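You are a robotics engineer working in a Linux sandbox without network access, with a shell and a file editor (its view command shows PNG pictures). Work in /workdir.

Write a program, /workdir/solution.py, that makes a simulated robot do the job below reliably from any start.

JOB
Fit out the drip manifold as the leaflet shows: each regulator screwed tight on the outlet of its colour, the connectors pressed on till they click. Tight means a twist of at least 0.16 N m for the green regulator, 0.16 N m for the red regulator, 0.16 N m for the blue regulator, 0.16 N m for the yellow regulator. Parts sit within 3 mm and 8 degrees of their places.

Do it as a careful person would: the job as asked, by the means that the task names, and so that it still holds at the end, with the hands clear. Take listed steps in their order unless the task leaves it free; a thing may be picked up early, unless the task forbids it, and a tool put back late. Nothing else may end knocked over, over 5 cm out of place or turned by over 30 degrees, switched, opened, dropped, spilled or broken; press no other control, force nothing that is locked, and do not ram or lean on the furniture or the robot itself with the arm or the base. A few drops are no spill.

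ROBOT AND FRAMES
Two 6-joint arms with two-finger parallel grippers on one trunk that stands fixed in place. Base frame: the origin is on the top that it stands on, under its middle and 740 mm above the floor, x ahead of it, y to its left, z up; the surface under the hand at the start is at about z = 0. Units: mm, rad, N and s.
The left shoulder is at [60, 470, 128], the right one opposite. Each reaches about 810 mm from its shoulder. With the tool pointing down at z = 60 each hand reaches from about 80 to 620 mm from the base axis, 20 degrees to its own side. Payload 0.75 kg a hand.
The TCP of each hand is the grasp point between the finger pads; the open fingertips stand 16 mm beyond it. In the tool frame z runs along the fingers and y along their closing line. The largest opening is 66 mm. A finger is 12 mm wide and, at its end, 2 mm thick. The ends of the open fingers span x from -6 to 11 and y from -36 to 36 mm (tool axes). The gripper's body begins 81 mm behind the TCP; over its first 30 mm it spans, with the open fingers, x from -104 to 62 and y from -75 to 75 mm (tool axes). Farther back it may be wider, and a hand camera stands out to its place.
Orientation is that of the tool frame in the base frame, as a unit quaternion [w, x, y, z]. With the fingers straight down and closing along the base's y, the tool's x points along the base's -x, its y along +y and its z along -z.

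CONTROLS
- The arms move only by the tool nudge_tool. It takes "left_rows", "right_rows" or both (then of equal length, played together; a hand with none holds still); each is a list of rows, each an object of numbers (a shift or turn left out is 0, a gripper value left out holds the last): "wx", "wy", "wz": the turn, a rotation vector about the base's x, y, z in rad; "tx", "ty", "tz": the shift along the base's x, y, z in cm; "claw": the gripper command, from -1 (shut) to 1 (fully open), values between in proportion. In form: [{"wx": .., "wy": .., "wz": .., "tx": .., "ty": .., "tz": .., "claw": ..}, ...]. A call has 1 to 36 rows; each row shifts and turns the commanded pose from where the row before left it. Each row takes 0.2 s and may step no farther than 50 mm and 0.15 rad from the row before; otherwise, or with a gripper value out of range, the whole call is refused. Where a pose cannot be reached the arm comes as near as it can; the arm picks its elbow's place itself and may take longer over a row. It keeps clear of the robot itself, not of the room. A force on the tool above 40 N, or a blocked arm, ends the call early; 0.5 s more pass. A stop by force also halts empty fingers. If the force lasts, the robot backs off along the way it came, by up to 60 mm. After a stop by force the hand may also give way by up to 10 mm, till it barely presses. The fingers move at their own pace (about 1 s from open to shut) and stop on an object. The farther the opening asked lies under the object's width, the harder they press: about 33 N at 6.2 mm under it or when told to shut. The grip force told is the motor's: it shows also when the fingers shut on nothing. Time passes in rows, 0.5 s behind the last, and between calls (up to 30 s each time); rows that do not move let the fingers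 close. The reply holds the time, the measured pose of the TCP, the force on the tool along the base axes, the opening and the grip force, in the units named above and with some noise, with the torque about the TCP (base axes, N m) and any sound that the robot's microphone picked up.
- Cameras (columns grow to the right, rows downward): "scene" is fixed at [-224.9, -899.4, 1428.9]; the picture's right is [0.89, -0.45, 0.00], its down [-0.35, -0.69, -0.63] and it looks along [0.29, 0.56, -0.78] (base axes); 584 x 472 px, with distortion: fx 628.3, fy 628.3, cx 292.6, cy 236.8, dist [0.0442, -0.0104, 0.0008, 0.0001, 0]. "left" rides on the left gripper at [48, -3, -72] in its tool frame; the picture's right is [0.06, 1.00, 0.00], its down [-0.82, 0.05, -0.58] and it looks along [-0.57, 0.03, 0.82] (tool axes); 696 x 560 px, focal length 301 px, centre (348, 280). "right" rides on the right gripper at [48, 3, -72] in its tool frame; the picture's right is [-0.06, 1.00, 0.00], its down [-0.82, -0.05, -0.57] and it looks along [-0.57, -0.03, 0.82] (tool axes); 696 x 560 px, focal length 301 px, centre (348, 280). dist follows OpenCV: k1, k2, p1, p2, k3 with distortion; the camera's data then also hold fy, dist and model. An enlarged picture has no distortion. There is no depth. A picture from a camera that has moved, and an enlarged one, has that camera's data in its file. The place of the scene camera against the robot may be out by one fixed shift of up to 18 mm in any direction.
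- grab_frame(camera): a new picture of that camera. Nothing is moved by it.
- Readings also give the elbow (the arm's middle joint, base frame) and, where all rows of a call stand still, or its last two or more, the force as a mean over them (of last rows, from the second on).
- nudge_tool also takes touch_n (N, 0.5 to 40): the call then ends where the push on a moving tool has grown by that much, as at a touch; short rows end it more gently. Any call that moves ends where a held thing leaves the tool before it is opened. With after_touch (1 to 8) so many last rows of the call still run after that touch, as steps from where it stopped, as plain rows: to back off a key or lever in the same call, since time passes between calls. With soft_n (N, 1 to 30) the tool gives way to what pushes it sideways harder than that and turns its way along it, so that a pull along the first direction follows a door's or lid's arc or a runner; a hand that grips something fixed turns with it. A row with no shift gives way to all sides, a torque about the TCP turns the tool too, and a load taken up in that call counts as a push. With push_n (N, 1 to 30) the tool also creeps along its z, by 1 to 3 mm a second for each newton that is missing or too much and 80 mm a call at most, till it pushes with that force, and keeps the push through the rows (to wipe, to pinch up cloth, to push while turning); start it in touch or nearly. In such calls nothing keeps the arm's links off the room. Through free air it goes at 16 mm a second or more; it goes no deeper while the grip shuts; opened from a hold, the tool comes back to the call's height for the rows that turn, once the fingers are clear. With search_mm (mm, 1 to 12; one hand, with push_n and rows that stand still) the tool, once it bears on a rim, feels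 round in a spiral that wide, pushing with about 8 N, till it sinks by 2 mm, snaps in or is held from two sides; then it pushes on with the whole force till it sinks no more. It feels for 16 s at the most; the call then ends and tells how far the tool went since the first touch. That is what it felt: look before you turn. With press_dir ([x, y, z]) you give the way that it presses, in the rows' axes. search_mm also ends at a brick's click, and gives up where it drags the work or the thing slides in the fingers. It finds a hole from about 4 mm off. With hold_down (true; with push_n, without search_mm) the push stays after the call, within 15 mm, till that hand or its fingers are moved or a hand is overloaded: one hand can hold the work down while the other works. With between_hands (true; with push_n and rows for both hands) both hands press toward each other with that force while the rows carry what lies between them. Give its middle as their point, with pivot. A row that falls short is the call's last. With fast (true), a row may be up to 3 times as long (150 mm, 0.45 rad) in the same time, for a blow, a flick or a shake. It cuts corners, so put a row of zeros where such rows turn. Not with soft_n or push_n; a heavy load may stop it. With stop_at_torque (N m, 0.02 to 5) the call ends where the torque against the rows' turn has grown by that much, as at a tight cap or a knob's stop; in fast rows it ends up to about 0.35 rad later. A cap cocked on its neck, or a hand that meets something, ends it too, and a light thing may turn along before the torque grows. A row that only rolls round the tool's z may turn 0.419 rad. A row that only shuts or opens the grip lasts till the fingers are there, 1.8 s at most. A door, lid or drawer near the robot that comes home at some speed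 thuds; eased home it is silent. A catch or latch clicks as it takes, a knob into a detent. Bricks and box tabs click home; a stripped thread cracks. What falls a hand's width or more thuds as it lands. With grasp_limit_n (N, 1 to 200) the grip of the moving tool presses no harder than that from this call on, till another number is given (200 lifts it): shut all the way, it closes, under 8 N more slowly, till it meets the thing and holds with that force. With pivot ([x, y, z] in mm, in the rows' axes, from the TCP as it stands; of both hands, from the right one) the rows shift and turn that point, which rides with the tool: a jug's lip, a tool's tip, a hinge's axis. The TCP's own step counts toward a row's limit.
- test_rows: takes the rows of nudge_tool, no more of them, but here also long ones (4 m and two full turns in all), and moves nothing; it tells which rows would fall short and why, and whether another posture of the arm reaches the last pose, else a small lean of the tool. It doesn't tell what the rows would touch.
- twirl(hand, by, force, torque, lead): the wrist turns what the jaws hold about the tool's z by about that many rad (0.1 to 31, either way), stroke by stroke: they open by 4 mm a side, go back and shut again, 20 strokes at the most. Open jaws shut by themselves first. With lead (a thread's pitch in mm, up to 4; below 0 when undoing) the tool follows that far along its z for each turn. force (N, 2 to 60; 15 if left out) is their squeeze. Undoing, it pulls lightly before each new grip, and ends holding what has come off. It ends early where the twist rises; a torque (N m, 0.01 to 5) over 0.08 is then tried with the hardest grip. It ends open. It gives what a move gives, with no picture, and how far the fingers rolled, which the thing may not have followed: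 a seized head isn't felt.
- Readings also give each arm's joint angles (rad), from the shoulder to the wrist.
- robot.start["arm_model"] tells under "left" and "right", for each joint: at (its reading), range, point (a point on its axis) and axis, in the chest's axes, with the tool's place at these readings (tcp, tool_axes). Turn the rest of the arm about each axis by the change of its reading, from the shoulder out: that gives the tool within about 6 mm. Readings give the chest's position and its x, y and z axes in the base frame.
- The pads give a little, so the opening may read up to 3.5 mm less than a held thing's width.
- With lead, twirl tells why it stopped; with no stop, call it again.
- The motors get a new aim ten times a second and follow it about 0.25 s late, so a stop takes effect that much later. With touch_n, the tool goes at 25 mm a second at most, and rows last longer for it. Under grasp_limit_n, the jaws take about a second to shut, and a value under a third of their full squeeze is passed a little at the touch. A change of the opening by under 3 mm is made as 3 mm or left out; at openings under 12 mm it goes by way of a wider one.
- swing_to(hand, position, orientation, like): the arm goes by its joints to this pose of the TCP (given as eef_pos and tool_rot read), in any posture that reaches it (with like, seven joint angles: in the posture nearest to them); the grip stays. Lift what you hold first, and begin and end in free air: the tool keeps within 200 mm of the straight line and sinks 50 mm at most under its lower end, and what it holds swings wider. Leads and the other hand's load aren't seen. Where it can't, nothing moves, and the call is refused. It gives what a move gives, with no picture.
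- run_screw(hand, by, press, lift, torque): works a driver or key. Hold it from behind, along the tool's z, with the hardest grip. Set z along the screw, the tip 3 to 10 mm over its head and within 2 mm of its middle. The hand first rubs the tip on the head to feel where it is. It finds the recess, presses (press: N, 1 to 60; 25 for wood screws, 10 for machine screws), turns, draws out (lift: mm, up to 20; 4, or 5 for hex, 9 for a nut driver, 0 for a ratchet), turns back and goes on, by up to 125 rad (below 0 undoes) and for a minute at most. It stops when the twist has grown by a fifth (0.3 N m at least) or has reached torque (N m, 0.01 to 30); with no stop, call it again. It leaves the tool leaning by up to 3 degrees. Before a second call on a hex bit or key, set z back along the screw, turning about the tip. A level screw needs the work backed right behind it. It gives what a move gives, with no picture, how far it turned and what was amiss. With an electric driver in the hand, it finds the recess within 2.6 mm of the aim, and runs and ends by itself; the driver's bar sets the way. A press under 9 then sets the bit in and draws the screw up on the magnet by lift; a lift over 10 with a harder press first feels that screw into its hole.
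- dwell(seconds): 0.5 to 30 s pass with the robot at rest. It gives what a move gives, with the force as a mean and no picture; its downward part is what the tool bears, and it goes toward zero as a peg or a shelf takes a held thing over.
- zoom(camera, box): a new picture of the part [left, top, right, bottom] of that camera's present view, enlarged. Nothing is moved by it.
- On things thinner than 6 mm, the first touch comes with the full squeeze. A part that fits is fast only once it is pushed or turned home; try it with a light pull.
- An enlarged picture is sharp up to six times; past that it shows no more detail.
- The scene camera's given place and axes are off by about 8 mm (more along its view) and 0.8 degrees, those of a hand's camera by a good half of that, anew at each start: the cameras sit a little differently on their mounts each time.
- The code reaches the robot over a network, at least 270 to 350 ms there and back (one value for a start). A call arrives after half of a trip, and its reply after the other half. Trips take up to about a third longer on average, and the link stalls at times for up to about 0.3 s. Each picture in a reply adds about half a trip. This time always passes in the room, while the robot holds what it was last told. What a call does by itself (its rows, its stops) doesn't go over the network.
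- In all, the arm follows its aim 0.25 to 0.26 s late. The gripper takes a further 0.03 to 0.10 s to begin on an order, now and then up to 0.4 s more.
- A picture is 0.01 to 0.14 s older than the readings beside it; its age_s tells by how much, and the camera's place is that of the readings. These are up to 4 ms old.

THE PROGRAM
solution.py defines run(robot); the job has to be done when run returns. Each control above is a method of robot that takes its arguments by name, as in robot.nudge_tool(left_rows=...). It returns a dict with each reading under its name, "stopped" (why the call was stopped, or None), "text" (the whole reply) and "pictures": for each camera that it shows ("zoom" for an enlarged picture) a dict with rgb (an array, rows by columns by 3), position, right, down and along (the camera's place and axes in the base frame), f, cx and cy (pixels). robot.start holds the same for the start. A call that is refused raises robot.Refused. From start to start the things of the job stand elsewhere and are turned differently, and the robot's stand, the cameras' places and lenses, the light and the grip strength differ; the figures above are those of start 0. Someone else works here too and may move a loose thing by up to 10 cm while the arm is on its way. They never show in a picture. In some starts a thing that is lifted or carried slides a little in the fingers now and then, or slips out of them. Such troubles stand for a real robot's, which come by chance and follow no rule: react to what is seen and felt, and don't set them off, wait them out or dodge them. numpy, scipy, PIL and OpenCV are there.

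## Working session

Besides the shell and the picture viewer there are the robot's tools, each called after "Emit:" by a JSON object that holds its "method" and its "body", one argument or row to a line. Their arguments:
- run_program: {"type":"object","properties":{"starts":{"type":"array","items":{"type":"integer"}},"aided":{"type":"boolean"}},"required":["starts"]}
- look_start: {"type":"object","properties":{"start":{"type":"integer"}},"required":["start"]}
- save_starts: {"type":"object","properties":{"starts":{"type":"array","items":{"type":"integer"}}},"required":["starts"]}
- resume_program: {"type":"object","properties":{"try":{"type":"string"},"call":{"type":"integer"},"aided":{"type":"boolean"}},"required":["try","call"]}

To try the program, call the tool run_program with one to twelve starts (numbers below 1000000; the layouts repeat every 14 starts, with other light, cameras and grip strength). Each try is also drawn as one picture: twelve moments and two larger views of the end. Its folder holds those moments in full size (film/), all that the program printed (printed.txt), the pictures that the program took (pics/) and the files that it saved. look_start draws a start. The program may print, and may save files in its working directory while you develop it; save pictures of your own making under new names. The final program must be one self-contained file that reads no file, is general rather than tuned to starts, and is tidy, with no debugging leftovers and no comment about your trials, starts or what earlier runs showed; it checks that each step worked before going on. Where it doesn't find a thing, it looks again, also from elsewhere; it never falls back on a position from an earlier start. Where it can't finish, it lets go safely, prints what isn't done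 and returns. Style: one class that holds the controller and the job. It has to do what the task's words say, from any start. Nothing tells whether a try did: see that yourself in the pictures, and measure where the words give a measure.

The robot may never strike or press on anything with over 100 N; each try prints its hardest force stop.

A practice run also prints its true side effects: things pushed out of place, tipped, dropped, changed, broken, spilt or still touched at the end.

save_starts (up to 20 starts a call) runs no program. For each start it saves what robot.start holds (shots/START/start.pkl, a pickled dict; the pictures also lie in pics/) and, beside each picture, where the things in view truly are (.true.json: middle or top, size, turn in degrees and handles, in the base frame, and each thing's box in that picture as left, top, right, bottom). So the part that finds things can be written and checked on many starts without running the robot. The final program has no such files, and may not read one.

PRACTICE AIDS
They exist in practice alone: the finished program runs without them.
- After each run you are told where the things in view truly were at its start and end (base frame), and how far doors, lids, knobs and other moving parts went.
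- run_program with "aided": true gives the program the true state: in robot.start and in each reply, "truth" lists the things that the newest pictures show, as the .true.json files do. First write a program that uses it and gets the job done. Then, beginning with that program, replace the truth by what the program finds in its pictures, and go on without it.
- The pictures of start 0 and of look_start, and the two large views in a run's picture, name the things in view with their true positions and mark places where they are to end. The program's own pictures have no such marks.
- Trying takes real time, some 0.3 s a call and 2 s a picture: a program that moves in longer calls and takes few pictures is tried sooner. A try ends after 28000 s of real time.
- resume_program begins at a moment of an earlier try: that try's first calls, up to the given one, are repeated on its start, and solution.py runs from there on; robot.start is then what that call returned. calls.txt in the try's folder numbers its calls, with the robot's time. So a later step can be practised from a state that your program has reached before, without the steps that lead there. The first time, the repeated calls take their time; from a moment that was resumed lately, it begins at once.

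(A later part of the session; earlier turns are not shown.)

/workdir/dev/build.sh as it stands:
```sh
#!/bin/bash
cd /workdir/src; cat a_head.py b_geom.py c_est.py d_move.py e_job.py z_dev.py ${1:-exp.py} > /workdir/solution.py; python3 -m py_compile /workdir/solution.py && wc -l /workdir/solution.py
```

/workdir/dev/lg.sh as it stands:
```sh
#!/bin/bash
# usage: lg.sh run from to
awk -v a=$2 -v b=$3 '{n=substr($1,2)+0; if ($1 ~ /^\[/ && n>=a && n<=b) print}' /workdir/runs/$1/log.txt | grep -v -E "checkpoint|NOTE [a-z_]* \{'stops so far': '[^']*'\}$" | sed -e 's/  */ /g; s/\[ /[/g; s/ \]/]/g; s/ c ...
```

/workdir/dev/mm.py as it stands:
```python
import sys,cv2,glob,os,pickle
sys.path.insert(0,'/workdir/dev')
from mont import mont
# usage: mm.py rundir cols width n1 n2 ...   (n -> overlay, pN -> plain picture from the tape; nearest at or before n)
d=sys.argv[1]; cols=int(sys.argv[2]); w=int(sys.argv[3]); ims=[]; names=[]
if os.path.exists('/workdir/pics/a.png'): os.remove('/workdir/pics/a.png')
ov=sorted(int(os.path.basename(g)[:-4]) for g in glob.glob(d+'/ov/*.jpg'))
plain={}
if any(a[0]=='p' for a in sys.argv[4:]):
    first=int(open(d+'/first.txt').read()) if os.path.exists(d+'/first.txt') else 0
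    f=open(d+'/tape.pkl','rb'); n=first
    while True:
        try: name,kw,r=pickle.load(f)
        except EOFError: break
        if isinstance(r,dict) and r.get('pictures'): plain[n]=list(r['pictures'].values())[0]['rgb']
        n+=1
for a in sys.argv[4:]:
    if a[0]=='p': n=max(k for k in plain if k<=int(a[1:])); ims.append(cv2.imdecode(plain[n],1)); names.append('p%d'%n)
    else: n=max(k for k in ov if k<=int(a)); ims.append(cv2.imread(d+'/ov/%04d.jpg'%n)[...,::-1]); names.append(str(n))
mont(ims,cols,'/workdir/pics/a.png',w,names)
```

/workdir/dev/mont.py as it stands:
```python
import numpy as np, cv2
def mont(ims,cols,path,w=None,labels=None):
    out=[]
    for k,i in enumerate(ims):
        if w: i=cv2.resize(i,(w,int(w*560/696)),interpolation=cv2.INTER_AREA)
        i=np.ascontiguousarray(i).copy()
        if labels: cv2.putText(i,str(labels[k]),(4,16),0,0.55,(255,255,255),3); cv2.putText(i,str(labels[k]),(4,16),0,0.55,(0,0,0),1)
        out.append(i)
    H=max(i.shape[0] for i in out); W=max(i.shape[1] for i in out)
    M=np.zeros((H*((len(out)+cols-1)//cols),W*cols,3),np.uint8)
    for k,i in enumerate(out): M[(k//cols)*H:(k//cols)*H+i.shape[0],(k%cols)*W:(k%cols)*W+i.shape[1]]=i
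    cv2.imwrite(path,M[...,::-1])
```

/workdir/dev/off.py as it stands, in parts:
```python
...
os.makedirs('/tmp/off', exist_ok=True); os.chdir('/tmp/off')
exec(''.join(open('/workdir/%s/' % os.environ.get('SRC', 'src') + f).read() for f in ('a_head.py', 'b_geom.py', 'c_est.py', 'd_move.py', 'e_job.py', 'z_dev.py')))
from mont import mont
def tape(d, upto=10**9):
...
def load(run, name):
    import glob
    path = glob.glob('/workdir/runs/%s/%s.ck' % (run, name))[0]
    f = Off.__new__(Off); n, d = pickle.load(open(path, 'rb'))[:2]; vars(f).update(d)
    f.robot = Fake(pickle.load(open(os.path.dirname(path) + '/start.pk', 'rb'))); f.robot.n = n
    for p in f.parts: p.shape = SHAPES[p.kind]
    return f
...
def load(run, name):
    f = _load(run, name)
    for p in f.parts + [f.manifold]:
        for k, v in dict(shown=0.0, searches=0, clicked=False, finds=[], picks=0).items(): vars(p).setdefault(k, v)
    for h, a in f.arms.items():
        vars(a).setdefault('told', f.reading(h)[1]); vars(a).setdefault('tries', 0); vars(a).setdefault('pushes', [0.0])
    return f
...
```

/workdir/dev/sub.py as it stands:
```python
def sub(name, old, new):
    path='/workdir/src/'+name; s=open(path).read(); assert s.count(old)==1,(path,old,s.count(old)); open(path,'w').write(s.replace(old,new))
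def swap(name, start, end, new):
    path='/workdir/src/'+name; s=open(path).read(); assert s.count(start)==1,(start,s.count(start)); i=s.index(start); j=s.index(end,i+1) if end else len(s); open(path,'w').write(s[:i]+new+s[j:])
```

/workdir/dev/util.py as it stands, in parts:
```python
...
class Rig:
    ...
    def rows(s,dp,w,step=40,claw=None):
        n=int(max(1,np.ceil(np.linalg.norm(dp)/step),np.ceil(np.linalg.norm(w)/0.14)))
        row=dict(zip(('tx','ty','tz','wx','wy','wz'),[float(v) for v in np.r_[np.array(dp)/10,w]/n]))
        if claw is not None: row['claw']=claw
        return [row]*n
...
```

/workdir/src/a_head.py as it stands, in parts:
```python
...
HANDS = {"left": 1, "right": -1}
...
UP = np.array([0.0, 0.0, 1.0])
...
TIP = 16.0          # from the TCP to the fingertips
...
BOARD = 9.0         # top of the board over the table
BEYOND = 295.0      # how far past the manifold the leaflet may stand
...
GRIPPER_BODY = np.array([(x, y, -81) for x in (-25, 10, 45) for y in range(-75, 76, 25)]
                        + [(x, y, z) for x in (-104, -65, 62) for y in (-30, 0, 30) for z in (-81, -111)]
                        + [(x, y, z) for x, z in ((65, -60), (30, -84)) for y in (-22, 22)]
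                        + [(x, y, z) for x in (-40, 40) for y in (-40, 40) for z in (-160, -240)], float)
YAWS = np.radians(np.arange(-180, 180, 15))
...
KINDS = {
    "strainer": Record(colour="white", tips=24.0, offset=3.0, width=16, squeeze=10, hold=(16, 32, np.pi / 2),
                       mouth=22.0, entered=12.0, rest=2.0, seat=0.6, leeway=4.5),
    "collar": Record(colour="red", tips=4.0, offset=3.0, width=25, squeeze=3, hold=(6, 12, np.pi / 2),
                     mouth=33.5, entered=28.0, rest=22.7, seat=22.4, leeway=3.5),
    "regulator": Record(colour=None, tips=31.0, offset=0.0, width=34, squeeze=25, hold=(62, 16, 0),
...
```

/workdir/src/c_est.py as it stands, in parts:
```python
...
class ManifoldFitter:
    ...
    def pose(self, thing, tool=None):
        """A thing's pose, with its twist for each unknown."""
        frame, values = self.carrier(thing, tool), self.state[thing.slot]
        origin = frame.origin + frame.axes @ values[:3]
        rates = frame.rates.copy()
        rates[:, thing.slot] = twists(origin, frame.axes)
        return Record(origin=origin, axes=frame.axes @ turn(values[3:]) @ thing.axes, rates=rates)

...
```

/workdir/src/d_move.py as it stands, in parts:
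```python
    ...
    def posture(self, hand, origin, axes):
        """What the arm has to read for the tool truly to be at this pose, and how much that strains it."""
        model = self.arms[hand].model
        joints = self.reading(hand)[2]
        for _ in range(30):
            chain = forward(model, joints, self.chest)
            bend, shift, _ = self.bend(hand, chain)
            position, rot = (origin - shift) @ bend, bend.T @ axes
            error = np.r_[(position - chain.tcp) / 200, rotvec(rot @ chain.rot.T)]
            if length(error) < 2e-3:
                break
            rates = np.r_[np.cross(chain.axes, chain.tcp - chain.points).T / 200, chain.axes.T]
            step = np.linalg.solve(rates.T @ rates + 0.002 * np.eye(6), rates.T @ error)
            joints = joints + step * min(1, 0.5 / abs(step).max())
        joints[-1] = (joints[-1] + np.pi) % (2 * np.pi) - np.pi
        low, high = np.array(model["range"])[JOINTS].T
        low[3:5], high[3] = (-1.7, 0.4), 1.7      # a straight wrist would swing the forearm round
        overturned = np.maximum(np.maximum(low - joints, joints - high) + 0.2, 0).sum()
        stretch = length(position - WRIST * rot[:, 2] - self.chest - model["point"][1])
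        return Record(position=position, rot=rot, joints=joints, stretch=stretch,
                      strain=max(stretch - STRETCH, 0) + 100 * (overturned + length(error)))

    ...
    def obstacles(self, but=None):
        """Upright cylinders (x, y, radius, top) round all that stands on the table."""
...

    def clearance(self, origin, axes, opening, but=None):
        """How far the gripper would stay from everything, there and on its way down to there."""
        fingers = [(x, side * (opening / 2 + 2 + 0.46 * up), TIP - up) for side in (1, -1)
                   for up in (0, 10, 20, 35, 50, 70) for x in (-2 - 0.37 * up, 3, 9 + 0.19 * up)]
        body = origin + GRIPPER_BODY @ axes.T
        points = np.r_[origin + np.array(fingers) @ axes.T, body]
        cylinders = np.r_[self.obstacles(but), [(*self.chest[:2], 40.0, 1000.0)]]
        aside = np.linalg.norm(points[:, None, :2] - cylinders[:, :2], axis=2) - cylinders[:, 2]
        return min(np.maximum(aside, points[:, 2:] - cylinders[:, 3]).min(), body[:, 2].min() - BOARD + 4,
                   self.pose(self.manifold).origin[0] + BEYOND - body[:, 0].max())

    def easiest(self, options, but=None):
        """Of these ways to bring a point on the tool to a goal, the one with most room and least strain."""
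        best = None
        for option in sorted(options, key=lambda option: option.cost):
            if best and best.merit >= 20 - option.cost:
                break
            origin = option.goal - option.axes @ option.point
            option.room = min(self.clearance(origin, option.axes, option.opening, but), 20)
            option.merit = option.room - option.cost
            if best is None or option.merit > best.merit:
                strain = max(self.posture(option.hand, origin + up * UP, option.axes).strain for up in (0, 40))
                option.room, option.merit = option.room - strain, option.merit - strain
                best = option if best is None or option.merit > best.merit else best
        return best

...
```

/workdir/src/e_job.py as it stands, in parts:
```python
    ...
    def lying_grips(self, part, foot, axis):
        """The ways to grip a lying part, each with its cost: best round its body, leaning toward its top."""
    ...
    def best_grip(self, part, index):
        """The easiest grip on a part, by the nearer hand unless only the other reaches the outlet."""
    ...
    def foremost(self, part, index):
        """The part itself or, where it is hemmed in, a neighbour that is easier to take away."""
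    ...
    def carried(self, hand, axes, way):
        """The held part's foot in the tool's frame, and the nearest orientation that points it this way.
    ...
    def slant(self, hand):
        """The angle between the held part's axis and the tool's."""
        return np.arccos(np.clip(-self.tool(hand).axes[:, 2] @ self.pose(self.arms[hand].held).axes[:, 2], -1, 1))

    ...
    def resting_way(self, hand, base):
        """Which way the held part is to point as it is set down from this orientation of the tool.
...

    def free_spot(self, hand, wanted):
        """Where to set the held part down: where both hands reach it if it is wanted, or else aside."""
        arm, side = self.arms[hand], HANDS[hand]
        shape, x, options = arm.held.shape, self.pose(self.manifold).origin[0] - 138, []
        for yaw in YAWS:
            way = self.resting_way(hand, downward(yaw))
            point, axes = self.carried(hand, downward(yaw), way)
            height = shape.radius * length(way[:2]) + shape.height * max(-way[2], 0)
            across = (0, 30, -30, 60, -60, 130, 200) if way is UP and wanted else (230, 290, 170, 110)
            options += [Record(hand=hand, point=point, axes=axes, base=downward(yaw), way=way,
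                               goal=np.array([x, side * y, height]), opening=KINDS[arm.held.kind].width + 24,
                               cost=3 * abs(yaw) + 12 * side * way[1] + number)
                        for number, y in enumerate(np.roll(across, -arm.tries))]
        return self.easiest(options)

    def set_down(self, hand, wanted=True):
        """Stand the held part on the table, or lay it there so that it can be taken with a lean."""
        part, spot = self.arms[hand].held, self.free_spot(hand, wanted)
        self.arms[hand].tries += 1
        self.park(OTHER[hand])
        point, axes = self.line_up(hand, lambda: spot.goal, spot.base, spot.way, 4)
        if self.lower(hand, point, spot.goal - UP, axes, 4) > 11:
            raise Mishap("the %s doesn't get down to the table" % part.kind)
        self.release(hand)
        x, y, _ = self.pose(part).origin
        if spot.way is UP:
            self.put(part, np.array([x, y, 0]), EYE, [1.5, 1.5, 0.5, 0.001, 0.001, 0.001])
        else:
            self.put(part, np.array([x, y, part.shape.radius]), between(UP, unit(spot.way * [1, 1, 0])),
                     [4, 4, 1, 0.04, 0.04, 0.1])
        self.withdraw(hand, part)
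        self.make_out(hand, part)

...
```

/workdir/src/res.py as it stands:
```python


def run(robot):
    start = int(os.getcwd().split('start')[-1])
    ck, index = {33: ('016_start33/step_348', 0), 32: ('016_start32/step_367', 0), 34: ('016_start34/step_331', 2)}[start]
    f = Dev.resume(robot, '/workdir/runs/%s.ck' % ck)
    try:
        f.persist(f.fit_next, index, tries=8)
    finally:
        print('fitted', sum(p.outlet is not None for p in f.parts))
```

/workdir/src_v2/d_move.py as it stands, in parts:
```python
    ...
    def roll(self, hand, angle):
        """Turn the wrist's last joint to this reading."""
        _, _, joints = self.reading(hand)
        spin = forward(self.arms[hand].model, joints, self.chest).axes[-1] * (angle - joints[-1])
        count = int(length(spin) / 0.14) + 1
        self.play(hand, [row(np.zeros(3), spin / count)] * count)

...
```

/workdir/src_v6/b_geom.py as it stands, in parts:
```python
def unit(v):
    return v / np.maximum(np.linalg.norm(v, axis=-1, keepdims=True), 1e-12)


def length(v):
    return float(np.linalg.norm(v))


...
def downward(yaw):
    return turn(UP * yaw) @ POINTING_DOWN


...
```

```bash
cd /workdir; cat > /tmp/a.py <<'E'
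import pickle, numpy as np, sys, glob
np.set_printoptions(precision=2, suppress=True, linewidth=170)
for d in sorted(glob.glob('/workdir/runs/01[46]_*')):
    f = open(d + '/tape.pkl', 'rb'); n = -1; rows = []
    while True:
        try: name, kw, r = pickle.load(f)
        except EOFError: break
        n += 1
        if name == 'nudge_tool' and isinstance(r, dict):
            h = 'left' if 'left_rows' in kw else 'right'
            j = r[h + '_joint angles']
            if j[3] > 2.5: rows.append((n, h, j, r[h + '_eef_pos']))
    print(d[-11:], len(rows))
    last = -99
    groups = []
    for r in rows:
        if r[0] - last > 10: groups.append([])
        groups[-1].append(r); last = r[0]
    for g in groups[:8]:
        b = max(g, key=lambda r: r[2][3]); print('   ', g[0][0], g[-1][0], b[1], np.array(b[2]), b[3], 'n at max', sum(abs(r[2][3] - b[2][3]) < 0.004 for r in g))
E
python3 /tmp/a.py
```

```text
014_start24 29
    1241 1272 right [ 1.1  -0.53  0.    2.76 -0.    0.8   2.79] [132.1, -328.9, 34.9] n at max 25
014_start25 59
    248 256 left [ 1.23 -0.17  0.    2.54 -0.02  0.73  2.83] [136.4, 260.7, 18.1] n at max 2
    656 688 left [ 1.76 -0.71  0.    2.78 -0.75  0.88 -2.61] [129.7, 283.1, 89.7] n at max 17
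    1314 1339 right [ 1.   -0.45  0.    2.77  0.01  0.78  2.64] [142.7, -340.1, 21.8] n at max 12
014_start26 0
014_start27 0
014_start28 0
014_start30 13
    205 219 left [ 1.16 -0.45  0.    2.77 -0.89  0.79  1.87] [233.8, 345.3, 57.6] n at max 2
016_start31 17
    252 261 left [ 1.18 -0.17  0.    2.54 -0.04  0.8   2.72] [146.5, 274.7, 19.9] n at max 2
    410 419 left [ 1.13 -0.21  0.    2.58 -0.02  0.81  2.68] [145.7, 294.0, 18.7] n at max 2
016_start32 583
    370 1101 right [ 0.43 -0.56  0.    2.79  1.05  0.99  1.46] [149.3, -269.3, 96.9] n at max 26
016_start33 634
    375 385 left [ 0.85 -0.22  0.    2.54 -0.09  0.8   0.12] [211.2, 317.5, 28.7] n at max 2
    415 1175 left [ 0.94 -0.76  0.    2.88  0.63  0.5   1.92] [132.0, 273.3, 73.1] n at max 25
016_start34 1194
    334 865 left [ 0.63 -0.58  0.    2.79  0.89  0.79  1.58] [143.9, 273.0, 76.1] n at max 1
    973 1926 left [ 2.44 -0.56  0.    2.75 -0.67  1.26 -0.94] [58.3, 314.1, 84.0] n at max 15
016_start35 8
    1506 1515 left [ 1.24 -0.26  0.    2.63 -0.13  0.69  2.83] [142.9, 279.7, 20.1] n at max 1
016_start36 9
    362 372 right [ 0.92 -0.1   0.    2.61  1.01  0.61 -1.56] [137.7, -208.9, 23.2] n at max 3
```

```bash
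cd /workdir; cat > /tmp/e.py <<'E'
from sub import sub, swap
sub('d_move.py', '''        low[3:5], high[3] = (-1.7, 0.4), 1.7      # a straight wrist would swing the forearm round
''', '''        high[2] = 2.75                            # folded farther, the arm meets itself
        low[3:5], high[3] = (-1.7, 0.4), 1.7      # a straight wrist would swing the forearm round
''')
swap('e_job.py', '    def free_spot(self', '    def set_down(self', '''    def free_spot(self, hand, wanted):
        """Where to set the held part down: where both hands reach it if it is wanted, or else aside."""
        arm, side = self.arms[hand], HANDS[hand]
        part, x, options = arm.held, self.pose(self.manifold).origin[0] - 138, []
        for yaw in YAWS:
            way = self.resting_way(hand, downward(yaw))
            point, axes = self.carried(hand, downward(yaw), way)
            height = part.shape.radius * length(way[:2]) + part.shape.height * max(-way[2], 0)
            across = (0, 30, -30, 60, -60, 130, 200) if way is UP and wanted else (230, 170, 290, 110)
            for number, y in enumerate(np.roll(across, -arm.tries)):
                spot = Record(hand=hand, point=point, axes=axes, base=downward(yaw), way=way,
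                              goal=np.array([x, side * y, height]), opening=KINDS[part.kind].width + 24,
                              cost=3 * abs(yaw) + number)
                if way is not UP:
                    again = next(self.lying_grips(part, spot.goal, unit(way * [1, 1, 0])))
                    spot.cost += 20 - self.easiest([Record(hand=hand, **vars(again))], but=part).room
                options.append(spot)
        return self.easiest(options, but=part)

''')
E
PYTHONPATH=dev python3 /tmp/e.py; dev/build.sh res.py; cat > /tmp/a.py <<'E'
exec(open('/workdir/dev/off.py').read())
for run, ck in (('018_start33', 'step_376'), ('019_start34', 'step_331'), ('019_start34', 'step_339'), ('016_start32', 'step_367')):
    f = load(run, ck); f.verbose = 1
    hand = [h for h in HANDS if f.arms[h].held][0]
    t = time.process_time(); s = f.free_spot(hand, True); print(s.cost, time.process_time() - t, f.posture(hand, s.goal - s.axes @ s.point, s.axes).joints)
E
python3 /tmp/a.py
```

```text
1937 /workdir/solution.py
  spot [143.53 290.     8.  ] [-0.01 -1.    0.  ] tool z [ 0.    0.01 -1.  ] room 19.8
12.781786146854353 1.29791719 [ 1.24 -0.19  2.55 -0.1   0.78 -0.34]
  spot [146.8  230.     9.73] [-0.96 -0.26 -0.05] tool z [-0.57 -0.15 -0.81] room 10.6
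12.090480114662185 1.249283088 [0.89 0.17 2.32 0.61 1.08 0.69]
  spot [146.8  230.    24.12] [-0.8  -0.25 -0.54] tool z [-0.56 -0.18 -0.81] room 8.0
15.135949723853305 1.5421474869999998 [0.86 0.11 2.31 0.61 1.12 0.69]
  spot [ 145.82 -230.     12.81] [-0.49  0.86 -0.15] tool z [-0.29  0.51 -0.81] room -7.5
3.2463285108450215 1.538427725 [ 0.82 -0.05  2.62  1.15  0.69  0.95]
```

```bash
cd /workdir; grep -n "high\[2\]" src/d_move.py; sed -n '/def free_spot/,/def set_down/p' src/e_job.py; cat > /tmp/a.py <<'E'
exec(open('/workdir/dev/off.py').read())
for run, ck in (('018_start33', 'step_376'), ('016_start32', 'step_367')):
    f = load(run, ck); f.verbose = 0
    hand = [h for h in HANDS if f.arms[h].held][0]; part = f.arms[hand].held; side = HANDS[hand]
    print(run, 'slant %.2f' % f.slant(hand))
    for y in (230, 170, 290, 110):
        out = []
        for yaw in YAWS[::2]:
            way = f.resting_way(hand, downward(yaw)); point, axes = f.carried(hand, downward(yaw), way)
            goal = np.array([143, side * y, part.shape.radius * length(way[:2]) + part.shape.height * max(-way[2], 0)])
            again = next(f.lying_grips(part, goal, unit(way * [1, 1, 0])))
            a = f.easiest([Record(hand=hand, **vars(again))], but=part).room
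            b = f.easiest([Record(hand=hand, point=point, axes=axes, goal=goal, opening=40, cost=0)], but=part).room
            out.append('%4.0f/%-4.0f' % (b, a))
        print(y, ' '.join(out))
E
python3 /tmp/a.py
```

```text
45:        high[2] = 2.75                            # folded farther, the arm meets itself
    def free_spot(self, hand, wanted):
        """Where to set the held part down: where both hands reach it if it is wanted, or else aside."""
        arm, side = self.arms[hand], HANDS[hand]
        part, x, options = arm.held, self.pose(self.manifold).origin[0] - 138, []
        for yaw in YAWS:
            way = self.resting_way(hand, downward(yaw))
            point, axes = self.carried(hand, downward(yaw), way)
            height = part.shape.radius * length(way[:2]) + part.shape.height * max(-way[2], 0)
            across = (0, 30, -30, 60, -60, 130, 200) if way is UP and wanted else (230, 170, 290, 110)
            for number, y in enumerate(np.roll(across, -arm.tries)):
                spot = Record(hand=hand, point=point, axes=axes, base=downward(yaw), way=way,
                              goal=np.array([x, side * y, height]), opening=KINDS[part.kind].width + 24,
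                              cost=3 * abs(yaw) + number)
                if way is not UP:
                    again = next(self.lying_grips(part, spot.goal, unit(way * [1, 1, 0])))
                    spot.cost += 20 - self.easiest([Record(hand=hand, **vars(again))], but=part).room
                options.append(spot)
        return self.easiest(options, but=part)

    def set_down(self, hand, wanted=True):
018_start33 slant 1.56
230    4/10      3/9       2/8       2/7       1/-4      2/-21     3/-11     3/-1      2/-7      2/-53    -2/-133    3/-7  
170   -2/15      5/-4     11/-28    12/15     12/-5      5/-21    -2/-17   -12/-8      9/-9     16/-49     5/-120   -9/-5  
290   -9/6     -13/-4      3/-11    20/13      8/-8    -14/-20    -5/1      -1/-9      4/-8      3/-52    -9/-79    -3/-36 
110   20/-3     20/-44    20/-20    20/10     20/-5     13/-20     7/-18     7/-20    20/-2     12/-53    20/-102   20/15  
016_start32 slant 2.35
230 -234/-15  -192/-20  -178/-3    -49/20    -10/20      6/-289  -16/-249  -17/-216   -7/-143   14/-43    14/-12  -279/-0  
170 -238/-18  -185/-21  -148/-3    -42/20      8/-29   -16/-321  -19/-249  -17/-197   -6/-167   14/-34    15/-1   -286/-16 
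290 -246/-13  -224/-19  -116/-3    -52/20    -16/20     -2/-287    7/-261   -9/-275   -7/-246   15/-43    14/-30  -275/-10 
110 -246/-17  -193/-22  -157/-3    -26/11     -4/-19   -16/-367  -19/-273  -16/-198   -5/-151   14/-22   -10/1    -325/-17 
```

```bash
cd /workdir; sed -i 's/    finally:/    except Unfinished as e:\n        print("unfinished", e)\n    finally:/' src/res.py; dev/build.sh res.py
```

```text
1939 /workdir/solution.py
```

Emit:
{"method": "resume_program", "body": {
  "try": "016_start33",
  "call": 348
}}

```text
start 33: the program ran to its end; ended at 768 s after 207 calls; force stops 0; side effects: none; picture: runs/020_start33/film.png
truly, at the start (base frame, mm): gauze strainer middle [230.0, 265.0, 25.0], turned -90.0 degrees; sealing collar middle [230.0, -220.0, 15.0], turned -90.0 degrees; gauze strainer middle [300.0, 265.0, 25.0], turned -90.0 degrees; sealing collar middle [300.0, -220.0, 15.0], turned -90.0 degrees; gauze strainer middle [370.0, 265.0, 25.0], turned -90.0 degrees; sealing collar middle [370.0, -220.0, 15.0], turned -90.0 degrees; gauze strainer middle [440.0, 265.0, 25.0], turned -90.0 degrees; sealing collar middle [440.0, -220.0, 15.0], turned -90.0 degrees; green regulator middle [370.0, 340.0, 44.0], turned -90.0 degrees; red regulator middle [230.0, 340.0, 44.0], turned -90.0 degrees; blue regulator middle [440.0, 340.0, 44.0], turned -90.0 degrees; yellow regulator middle [300.0, 340.0, 44.0], turned -90.0 degrees; hose connector middle [230.0, -285.0, 38.0], turned -90.0 degrees; hose connector middle [300.0, -285.0, 38.0], turned -90.0 degrees; hose connector middle [370.0, -285.0, 38.0], turned -90.0 degrees; hose connector middle [440.0, -285.0, 38.0], turned -90.0 degrees
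truly, at the end (base frame, mm): gauze strainer middle [280.0, -19.0, 85.0], turned -45.0 degrees; sealing collar middle [230.0, -220.0, 15.0], turned -90.0 degrees; gauze strainer middle [280.0, 60.0, 85.0], turned -147.0 degrees; sealing collar middle [300.0, -220.0, 15.0], turned -90.0 degrees; gauze strainer middle [139.0, 274.0, 8.0], turned -180.0 degrees; sealing collar middle [370.0, -220.0, 15.0], turned -90.0 degrees; gauze strainer middle [280.0, -100.0, 85.0], turned -50.0 degrees; sealing collar middle [440.0, -220.0, 15.0], turned -90.0 degrees; green regulator middle [370.0, 340.0, 44.0], turned -90.0 degrees; red regulator middle [139.0, 230.0, 35.0], turned -90.0 degrees; blue regulator middle [440.0, 340.0, 44.0], turned -90.0 degrees; yellow regulator middle [300.0, 340.0, 44.0], turned -90.0 degrees; hose connector middle [230.0, -285.0, 38.0], turned -90.0 degrees; hose connector middle [300.0, -285.0, 38.0], turned -90.0 degrees; hose connector middle [370.0, -285.0, 38.0], turned -90.0 degrees; hose connector middle [440.0, -285.0, 38.0], turned -90.0 degrees
unfinished the fingers don't hold the strainer
fitted 3
```

Emit:
{"method": "resume_program", "body": {
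  "try": "016_start34",
  "call": 331
}}

```text
start 34: the program ran to its end; ended at 581 s after 77 calls; force stops 0; side effects: none; picture: runs/021_start34/film.png
truly, at the start (base frame, mm): gauze strainer middle [230.0, 265.0, 25.0], turned -90.0 degrees; sealing collar middle [230.0, -220.0, 15.0], turned -90.0 degrees; gauze strainer middle [300.0, 265.0, 25.0], turned -90.0 degrees; sealing collar middle [300.0, -220.0, 15.0], turned -90.0 degrees; gauze strainer middle [370.0, 265.0, 25.0], turned -90.0 degrees; sealing collar middle [370.0, -220.0, 15.0], turned -90.0 degrees; gauze strainer middle [440.0, 265.0, 25.0], turned -90.0 degrees; sealing collar middle [440.0, -220.0, 15.0], turned -90.0 degrees; green regulator middle [370.0, 340.0, 44.0], turned -90.0 degrees; red regulator middle [230.0, 340.0, 44.0], turned -90.0 degrees; blue regulator middle [440.0, 340.0, 44.0], turned -90.0 degrees; yellow regulator middle [300.0, 340.0, 44.0], turned -90.0 degrees; hose connector middle [230.0, -285.0, 38.0], turned -90.0 degrees; hose connector middle [300.0, -285.0, 38.0], turned -90.0 degrees; hose connector middle [370.0, -285.0, 38.0], turned -90.0 degrees; drip manifold middle [273.0, 20.0, 50.0], turned -90.0 degrees
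truly, at the end (base frame, mm): gauze strainer middle [109.0, 50.0, 8.0], turned -110.0 degrees; sealing collar middle [230.0, -220.0, 15.0], turned -90.0 degrees; sealing collar middle [300.0, -220.0, 15.0], turned -90.0 degrees; gauze strainer middle [280.0, -20.0, 85.0], turned -37.0 degrees; sealing collar middle [370.0, -220.0, 15.0], turned -90.0 degrees; gauze strainer middle [440.0, 265.0, 25.0], turned -90.0 degrees; sealing collar middle [440.0, -220.0, 15.0], turned -90.0 degrees; green regulator middle [370.0, 340.0, 44.0], turned -90.0 degrees; red regulator middle [157.0, 227.0, 35.0], turned -91.0 degrees; blue regulator middle [440.0, 340.0, 44.0], turned -90.0 degrees; yellow regulator middle [144.0, 102.0, 35.0], turned -89.0 degrees; hose connector middle [230.0, -285.0, 38.0], turned -90.0 degrees; hose connector middle [300.0, -285.0, 38.0], turned -90.0 degrees; hose connector middle [370.0, -285.0, 38.0], turned -90.0 degrees; hose connector middle [440.0, -285.0, 38.0], turned -90.0 degrees; drip manifold middle [272.0, 20.0, 50.0], turned -90.0 degrees
fitted 1
```

```bash
cd /workdir; for r in runs/020_* runs/021_*; do echo == $r; grep -E "DROPPED|MISHAP|RESULT|PICK|MOUNT|SET DOWN|searched|spot|lowered" $r/log.txt | head -50 | cut -c1-150; done
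```

```text
== runs/020_start33
[348 471] SET DOWN left slant 0.00 False
[348 471]   spot [143.52 230.     0.  ] [0. 0. 1.] tool z [ 0.  0. -1.] room 19.9
[358 485]   lowered 1.8 [-0.2   0.78 -1.81]
[361 488] PICK strainer white [204.07 326.43  17.78] [ 0.76 -0.65 -0.03] for 0
[374 505]   lowered -0.1 [0.41 0.21 0.08]
[375 507] SET DOWN left slant 1.56 True
[375 507]   spot [143.53 290.     8.  ] [ 0.01 -1.    0.  ] tool z [-0.    0.01 -1.  ] room 19.2
[385 523]   lowered 0.8 [-0.25  0.58 -0.81]
[388 526] PICK strainer white [144.09 290.01   8.34] [-0.01 -1.    0.01] for 0
[401 544]   lowered -0.3 [ 0.2  -0.09  0.33]
[404 547] MISHAP the fingers don't hold the strainer
[413 561]   searched True [143.33 258.02   9.69] [ 0.02  1.   -0.03]
[413 561] PICK strainer white [143.33 258.02   9.69] [ 0.02  1.   -0.03] for 0
[427 582]   lowered -0.1 [0.08 1.88 0.07]
[430 586] MISHAP the fingers don't hold the strainer
[439 599]   searched True [144.27 290.64   9.08] [-0.02 -1.   -0.01]
[439 599] PICK strainer white [144.27 290.64   9.08] [-0.02 -1.   -0.01] for 0
[451 618]   lowered -1.0 [ 0.41 -0.06  1.01]
[454 622] MISHAP the fingers don't hold the strainer
[501 689]   searched False [145.07 289.8    8.37] [ 0.11 -0.31  0.94]
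[501 689] MISHAP the part for it isn't to be found
[510 699]   searched True [143.85 258.46   9.79] [ 0.01  1.   -0.02]
[510 699] PICK strainer white [143.85 258.46   9.79] [ 0.01  1.   -0.02] for 0
[522 717]   lowered -0.6 [ 0.29 -0.85  0.56]
[525 721] MISHAP the fingers don't hold the strainer
[534 735]   searched True [143.75 289.91   9.08] [-0.02 -1.    0.02]
[534 735] PICK strainer white [143.75 289.91   9.08] [-0.02 -1.    0.02] for 0
[546 754]   lowered -1.2 [-0.44 -0.6   1.16]
[549 758] MISHAP the fingers don't hold the strainer
== runs/021_start34
[331 466] SET DOWN left slant 2.26 True
[331 466]   spot [146.8  230.     9.73] [-0.96 -0.26 -0.05] tool z [-0.57 -0.15 -0.81] room 10.6
[335 473] MISHAP the strainer has slid in the fingers
[339 482] SET DOWN left slant 2.56 True
[339 482]   spot [146.8  230.    18.76] [-0.9  -0.26 -0.35] tool z [-0.57 -0.16 -0.81] room 8.7
[344 489] MISHAP the strainer has slid in the fingers
[348 497] SET DOWN left slant 2.95 True
[348 497]   spot [146.8  290.    27.63] [-0.72 -0.13 -0.68] tool z [-0.58 -0.1  -0.81] room 4.6
[357 511]   lowered -0.0 [ 0.53 -0.01  0.02]
[360 513] MISHAP the strainer isn't where it was
[370 526]   searched True [147.22 288.34   9.13] [0.99 0.1  0.01]
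[370 526] PICK strainer white [372.88 274.52   8.95] [-0. -0.  1.] for 2
[380 542]   lowered 0.2 [ 1.04 -0.81 -0.15]
[381 545] MOUNT left 2 [285.08 -10.87  69.01]
[391 560]   lowered 28.1 [ -2.72  -1.06 -28.08]
[391 560] MISHAP the strainer doesn't go onto its outlet
[396 567] MOUNT left 2 [285.08 -10.87  69.01]
[406 579]   lowered -0.6 [ 0.82 -0.79  0.64]
[408 580] RESULT strainer 2 [ 0.78 -0.06  0.45] 0.90 True
```

```bash
cd /workdir; dev/lg.sh 020_start33 392 405 | head -40; python3 dev/mm.py runs/020_start33 3 520 393 396 413
```

```text
[392 532] fit left str0.66 reg0.85 reg0.83 fin0.99
[393 532] fit left reg0.86 fin0.99
[393 532] try strainer white 0.75 [144.22 289.68 8.48]
[393 532] try strainer white 0.75 [144.28 289.8 8.58]
[394 535] glide l [-0.86 2.66 -19.4] -> [-0.69 0.64 -1.1] [-0.08 0.16 0.13] F [0.5, -0.1, 1.8] 
[395 535] fit left reg0.85 fin0.99
[395 535] try strainer white 0.73 [144.23 289.67 8.48]
[395 535] try strainer white 0.73 [144.18 289.72 8.47]
[396 537] glide l [-0.94 0.53 -6.78] -> [-0.42 -0.3 0.79] [-0.05 0.01 0.15] F [0.9, -1.4, 1.8] 
[397 538] glide l [-0.42 -0.3 -3.75] -> [-0.22 -0.47 0.21] [-0.1 0.08 0.03] F [-0.2, -1.3, 2.2] 
[398 540] glide l [-0.22 -0.47 -7.37] -> [0.16 -0.19 1.28] [-0.1 0.05 -0.2] F [-0.2, -1.0, 0.7] 
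[399 541] glide l [0.16 -0.19 -3.91] -> [0.14 -0.22 -0.15] [-0.14 0.11 -0.31] F [0.2, 0.0, 1.7] 
[400 542] glide l [0.14 -0.22 -4.98] -> [0.09 0.46 -0.72] [0.24 -0.24 0.36] F [-1.0, -0.7, 2.7] 
[401 544] glide l [0.09 0.46 -3.29] -> [0.18 -0.09 -0.17] [-0.01 -0.42 0.18] F [0.5, -0.5, 2.8] 
[401 544] lowered -0.3 [0.2 -0.09 0.33]
[402 545] grip l 0 -> 27.7 9.3 [-0.21 0.59 -1.16]
[403 546] grip l 0 -> 27.7 9.0 [0. 0. 0.]
[404 547] grip l 0 -> 27.7 9.4 [0. 0. 0.]
[404 547] MISHAP the fingers don't hold the strainer
```

View /workdir/pics/a.png

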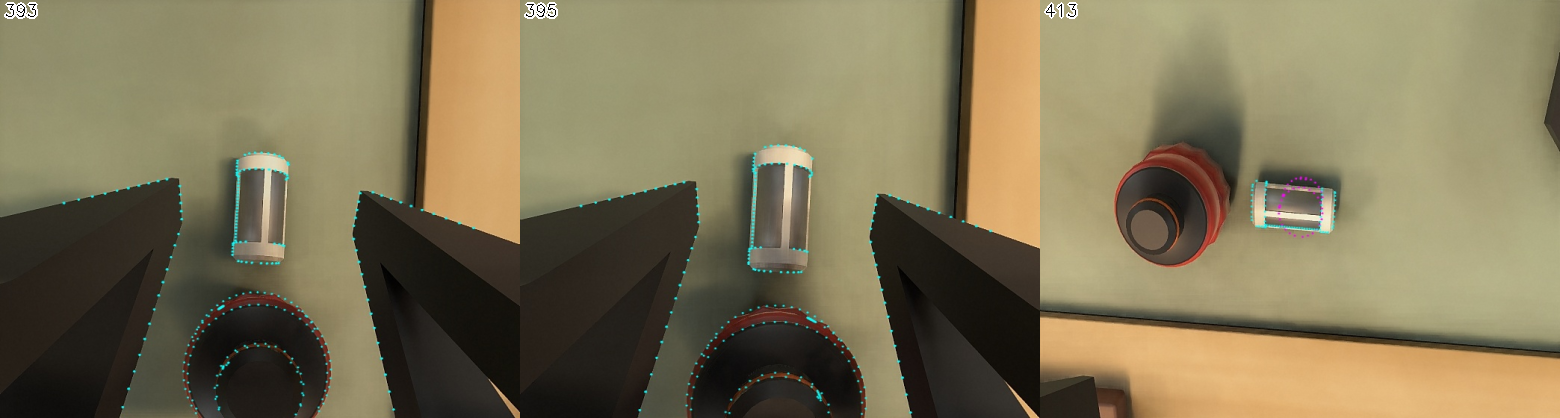

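```bash
cd /workdir; cat > /tmp/e.py <<'E'
from sub import sub, swap
swap('d_move.py', '    def clearance(self', '    def easiest(self', '''    def room(self, points, but=None):
        """How far these points stay from everything, also on their way down to there."""
        cylinders = np.r_[self.obstacles(but), [(*self.chest[:2], 40.0, 1000.0)]]
        aside = np.linalg.norm(points[:, None, :2] - cylinders[:, :2], axis=2) - cylinders[:, 2]
        return np.maximum(aside, points[:, 2:] - cylinders[:, 3]).min()

    def clearance(self, origin, axes, opening, but=None):
        """How far the gripper, and the space that its fingers shut through, stay from everything."""
        fingers = [(x, side * (opening / 2 + 2 + 0.46 * up), TIP - up)
                   for up in (0, 10, 20, 35, 50, 70) for side in ((1, -1) if up < 20 else (1, 0, -1))
                   for x in (-2 - 0.37 * up, 3, 9 + 0.19 * up)]
        body = origin + GRIPPER_BODY @ axes.T
        return min(self.room(np.r_[origin + np.array(fingers) @ axes.T, body], but),
                   body[:, 2].min() - BOARD + 4, self.pose(self.manifold).origin[0] + BEYOND - body[:, 0].max())

''')
sub('e_job.py', '''                spot = Record(hand=hand, point=point, axes=axes, base=downward(yaw), way=way,
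                              goal=np.array([x, side * y, height]), opening=KINDS[part.kind].width + 24,
                              cost=3 * abs(yaw) + number)
''', '''                goal = np.array([x, side * y, height])
                room = self.room(np.linspace(goal, goal + part.shape.height * way, 3), part) - part.shape.radius
                spot = Record(hand=hand, point=point, axes=axes, base=downward(yaw), way=way, goal=goal,
                              opening=KINDS[part.kind].width + 24,
                              cost=3 * abs(yaw) + number + 3 * max(20 - room, 0))
''')
sub('e_job.py', 'self.lying_grips(part, spot.goal, unit', 'self.lying_grips(part, goal, unit')
sub('e_job.py', 'else (230, 170, 290, 110)', 'else (230, 170, 290, 110, 50)')
E
PYTHONPATH=dev python3 /tmp/e.py; dev/build.sh res.py; cat > /tmp/a.py <<'E'
exec(open('/workdir/dev/off.py').read())
for run, ck in (('018_start33', 'step_376'), ('019_start34', 'step_331'), ('019_start34', 'step_339'), ('016_start32', 'step_367'), ('016_start32', 'step_104'), ('016_start33', 'step_253')):
    f = load(run, ck); f.verbose = 1
    hand = [h for h in HANDS if f.arms[h].held][0]
    t = time.process_time(); s = f.free_spot(hand, True); print(run, ck, 'cost %.1f' % s.cost, 'cpu %.1f' % (time.process_time() - t), f.posture(hand, s.goal - s.axes @ s.point, s.axes).joints)
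f = load('020_start33', 'step_388'); f.verbose = 1
part = [p for p in f.parts if p.kind == 'strainer' and p.outlet is None][0]
f.best_grip(part, 0); print(f.foremost(part, 0).kind)
E
python3 /tmp/a.py
```

```text
1945 /workdir/solution.py
  spot [143.53 110.     8.  ] [-0.86  0.51  0.  ] tool z [ 0.01 -0.01 -1.  ] room 19.8
018_start33 step_376 cost 15.8 cpu 2.0 [ 1.42  0.24  2.   -0.1   0.88 -2.25]
  spot [146.8  290.     9.73] [-1.    0.   -0.05] tool z [-0.59  0.   -0.81] room -2.8
019_start34 step_331 cost 14.4 cpu 1.9 [0.8  0.11 2.4  0.43 1.17 0.47]
  spot [146.8  290.    24.12] [-0.84 -0.04 -0.54] tool z [-0.59 -0.03 -0.81] room -0.1
019_start34 step_339 cost 7.4 cpu 2.6 [0.77 0.06 2.38 0.43 1.22 0.47]
  spot [ 145.82 -230.     12.81] [-0.49  0.86 -0.15] tool z [-0.29  0.51 -0.81] room -7.5
016_start32 step_367 cost 3.2 cpu 2.9 [ 0.82 -0.05  2.62  1.15  0.69  0.95]
  spot [ 143.89 -130.      0.  ] [0. 0. 1.] tool z [ 0.83 -0.   -0.55] room 5.6
016_start32 step_104 cost 5.0 cpu 1.4 [ 1.81  0.4   2.08 -0.96  1.27  2.47]
  spot [143.45   0.     0.  ] [0. 0. 1.] tool z [-0.  0. -1.] room 19.8
016_start33 step_253 cost 0.0 cpu 0.5 [ 1.43  0.55  1.42 -0.08  1.16  1.41]
  best grip left x [-0.01 -1.    0.  ] y [-1.    0.01  0.  ] 16 room 8.7 cost 13.6 cpu 0.23
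  best grip left x [-0.01 -1.    0.  ] y [-1.    0.01  0.  ] 16 room 8.7 cost 13.6 cpu 0.23
strainer
```

Emit:
{"method": "resume_program", "body": {
  "try": "016_start33",
  "call": 348
}}

```text
start 33: the program ran to its end; ended at 623 s after 104 calls; force stops 0; side effects: none; picture: runs/022_start33/film.png
truly, at the start (base frame, mm): gauze strainer middle [230.0, 265.0, 25.0], turned -90.0 degrees; sealing collar middle [230.0, -220.0, 15.0], turned -90.0 degrees; gauze strainer middle [300.0, 265.0, 25.0], turned -90.0 degrees; sealing collar middle [300.0, -220.0, 15.0], turned -90.0 degrees; gauze strainer middle [370.0, 265.0, 25.0], turned -90.0 degrees; sealing collar middle [370.0, -220.0, 15.0], turned -90.0 degrees; gauze strainer middle [440.0, 265.0, 25.0], turned -90.0 degrees; sealing collar middle [440.0, -220.0, 15.0], turned -90.0 degrees; green regulator middle [370.0, 340.0, 44.0], turned -90.0 degrees; red regulator middle [230.0, 340.0, 44.0], turned -90.0 degrees; blue regulator middle [440.0, 340.0, 44.0], turned -90.0 degrees; yellow regulator middle [300.0, 340.0, 44.0], turned -90.0 degrees; hose connector middle [230.0, -285.0, 38.0], turned -90.0 degrees; hose connector middle [300.0, -285.0, 38.0], turned -90.0 degrees; hose connector middle [370.0, -285.0, 38.0], turned -90.0 degrees; hose connector middle [440.0, -285.0, 38.0], turned -90.0 degrees
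truly, at the end (base frame, mm): gauze strainer middle [280.0, -19.0, 85.0], turned -45.0 degrees; sealing collar middle [230.0, -220.0, 15.0], turned -90.0 degrees; gauze strainer middle [280.0, 60.0, 85.0], turned -147.0 degrees; sealing collar middle [300.0, -220.0, 15.0], turned -90.0 degrees; gauze strainer middle [280.0, 141.0, 85.0], turned -10.0 degrees; sealing collar middle [370.0, -220.0, 15.0], turned -90.0 degrees; gauze strainer middle [280.0, -100.0, 85.0], turned -50.0 degrees; sealing collar middle [440.0, -220.0, 15.0], turned -90.0 degrees; green regulator middle [370.0, 340.0, 44.0], turned -90.0 degrees; red regulator middle [140.0, 230.0, 35.0], turned -90.0 degrees; blue regulator middle [440.0, 340.0, 44.0], turned -90.0 degrees; yellow regulator middle [300.0, 340.0, 44.0], turned -90.0 degrees; hose connector middle [230.0, -285.0, 38.0], turned -90.0 degrees; hose connector middle [300.0, -285.0, 38.0], turned -90.0 degrees; hose connector middle [370.0, -285.0, 38.0], turned -90.0 degrees; hose connector middle [440.0, -285.0, 38.0], turned -90.0 degrees
fitted 4
```

```bash
cd /workdir; for r in runs/022_*; do echo == $r; grep -E "DROPPED|MISHAP|RESULT|PICK|MOUNT|SET DOWN|searched|spot|lowered" $r/log.txt | head -50 | cut -c1-150; done; awk 'length > 110' src/[a-e]_*.py | wc -l; awk 'length > 120' src/[a-e]_*.py
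```

```text
== runs/022_start33
[348 471] SET DOWN left slant 0.00 False
[348 471]   spot [143.52 230.     0.  ] [0. 0. 1.] tool z [ 0.  0. -1.] room 19.9
[358 485]   lowered 1.6 [-0.23  0.78 -1.56]
[361 489] PICK strainer white [204.04 326.43  17.77] [ 0.76 -0.65 -0.03] for 0
[374 506]   lowered 0.1 [-0.03  0.19 -0.08]
[375 508] SET DOWN left slant 1.56 True
[375 508]   spot [143.53 110.     8.  ] [-0.87  0.5   0.  ] tool z [ 0.01 -0.01 -1.  ] room 19.8
[386 528]   lowered 1.4 [-0.22  0.72 -1.44]
[389 532] PICK strainer white [144.29 109.73   8.37] [-0.87  0.49  0.01] for 0
[405 553]   lowered -0.3 [-0.25 -0.15  0.26]
[406 555] SET DOWN left slant 0.94 True
[406 555]   spot [143.53 130.     0.  ] [0. 0. 1.] tool z [ 0.81  0.   -0.59] room 11.2
[419 578]   lowered 1.0 [-0.61  1.04 -0.96]
[422 581] PICK strainer white [145.   128.92   0.37] [ 0. -0.  1.] for 0
[434 598]   lowered -1.2 [ 0.26 -0.1   1.24]
[435 601] MOUNT left 0 [283.2  138.12  68.97]
[449 619]   lowered -0.7 [ 0.04 -0.36  0.74]
[452 622] RESULT strainer 0 [ 0.85 -0.32  0.58] 0.87 True
26
                             goal=foot + height * axis, cost=cost, axes=turn(sway * unit(np.cross(UP, axes[:, 1]))) @ axes)
        top = pose.origin[2] + max(0, part.shape.height * pose.axes[2, 2]) + part.shape.radius * length(pose.axes[:2, 2])
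            if length(same.goal - grip.goal) < 15 and length(same.axes - grip.axes) < 0.4 and room > min(8, grip.room - 3):
```

```bash
cd /workdir; cp -r src src_v7; grep -n '.\{111,\}' src/[a-e]_*.py
```

```text
src/c_est.py:223:                points -= np.outer(points @ across, across) * np.clip(1 - view.gap / (2 * solid.shape.radius), 0, 0.3)
src/c_est.py:228:            shown &= ~behind_fingers((world - tool.origin) @ tool.axes, (camera.eye - tool.origin) @ tool.axes,
src/c_est.py:232:                shown &= ~behind_pipe((world - frame.origin) @ frame.axes, (camera.eye - frame.origin) @ frame.axes)
src/c_est.py:350:                        if contour.thing and (contour.thing is self.manifold or contour.thing.outlet is not None)]
src/c_est.py:371:        things = [self.manifold] + [other for other in self.parts if other.outlet is not None or other is part]
src/c_est.py:412:            colours, middles = zip(*(min(found, key=lambda label: length(label[1] - place)) for place in places))
src/c_est.py:413:            if 195 < length(first - last) < 285 and len(set(colours)) == 4 and abs(middles - places).max() < 13:
src/c_est.py:428:                    if 15 < short and 27 < long < 52 and length((middle - label + labels.axes @ LABEL)[:2]) < 25:
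src/c_est.py:432:                return Record(view=view, thing=self.manifold, points=points, pixels=project(camera, places)[0],
src/c_est.py:454:        hulls = [self.silhouette(camera, solid, solid.shape.rows, 2.5) for solid in self.solids(tool, view.hand)]
src/d_move.py:148:        cylinders += [(*(self.chest + arm.model["point"][1])[:2], ARM_FOOT, 25.0) for arm in self.arms.values()]
src/d_move.py:176:                   body[:, 2].min() - BOARD + 4, self.pose(self.manifold).origin[0] + BEYOND - body[:, 0].max())
src/d_move.py:188:                strain = max(self.posture(option.hand, origin + up * UP, option.axes).strain for up in (0, 40))
src/d_move.py:203:        aside = np.linalg.norm(here.origin[:2] + along[:, None] * way - cylinders[:, :2], axis=1) - cylinders[:, 2]
src/d_move.py:205:        top = max(BOARD + SHAPES["regulator"].height, (cylinders[:, 3] - 1.5 * np.maximum(aside - breadth, 0)).max())
src/e_job.py:20:                         goal=pose.origin + (kind.tips + 4) * axis + 2 * abs(lean) * UP, cost=cost + 3 * abs(yaw),
src/e_job.py:27:        for hold, yaw, lean, sway in product(holds, (0, np.pi), (LEAN, 0.3, 0, -0.4), (0, 0.3, -0.3, 0.6, -0.6)):
src/e_job.py:29:            depth = min(radius / 2, (radius - 2.5 - ((width + spare) / 2 + 2) * np.sin(abs(sway))) / np.cos(sway))
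src/e_job.py:30:            cost += 15 * abs(sway) + (0 if lean == LEAN and yaw + across == 0 else 15 + 8 * abs(lean) + yaw / 3)
src/e_job.py:34:                             goal=foot + height * axis, cost=cost, axes=turn(sway * unit(np.cross(UP, axes[:, 1]))) @ axes)
src/e_job.py:73:        top = pose.origin[2] + max(0, part.shape.height * pose.axes[2, 2]) + part.shape.radius * length(pose.axes[:2, 2])
src/e_job.py:98:            if length(same.goal - grip.goal) < 15 and length(same.axes - grip.axes) < 0.4 and room > min(8, grip.room - 3):
src/e_job.py:169:        return np.arccos(np.clip(-self.tool(hand).axes[:, 2] @ self.pose(self.arms[hand].held).axes[:, 2], -1, 1))
src/e_job.py:221:                room = self.room(np.linspace(goal, goal + part.shape.height * way, 3), part) - part.shape.radius
src/e_job.py:270:        self.put(part, self.outlet(index) + KINDS[part.kind].seat * UP, EYE, [0.6, 0.6, 0.7, 0.015, 0.015, 0.001])
src/e_job.py:474:                    print("Not done: the %s outlet, from its %s on: %s." % (self.outlet_colours[index], kind, reason))
```

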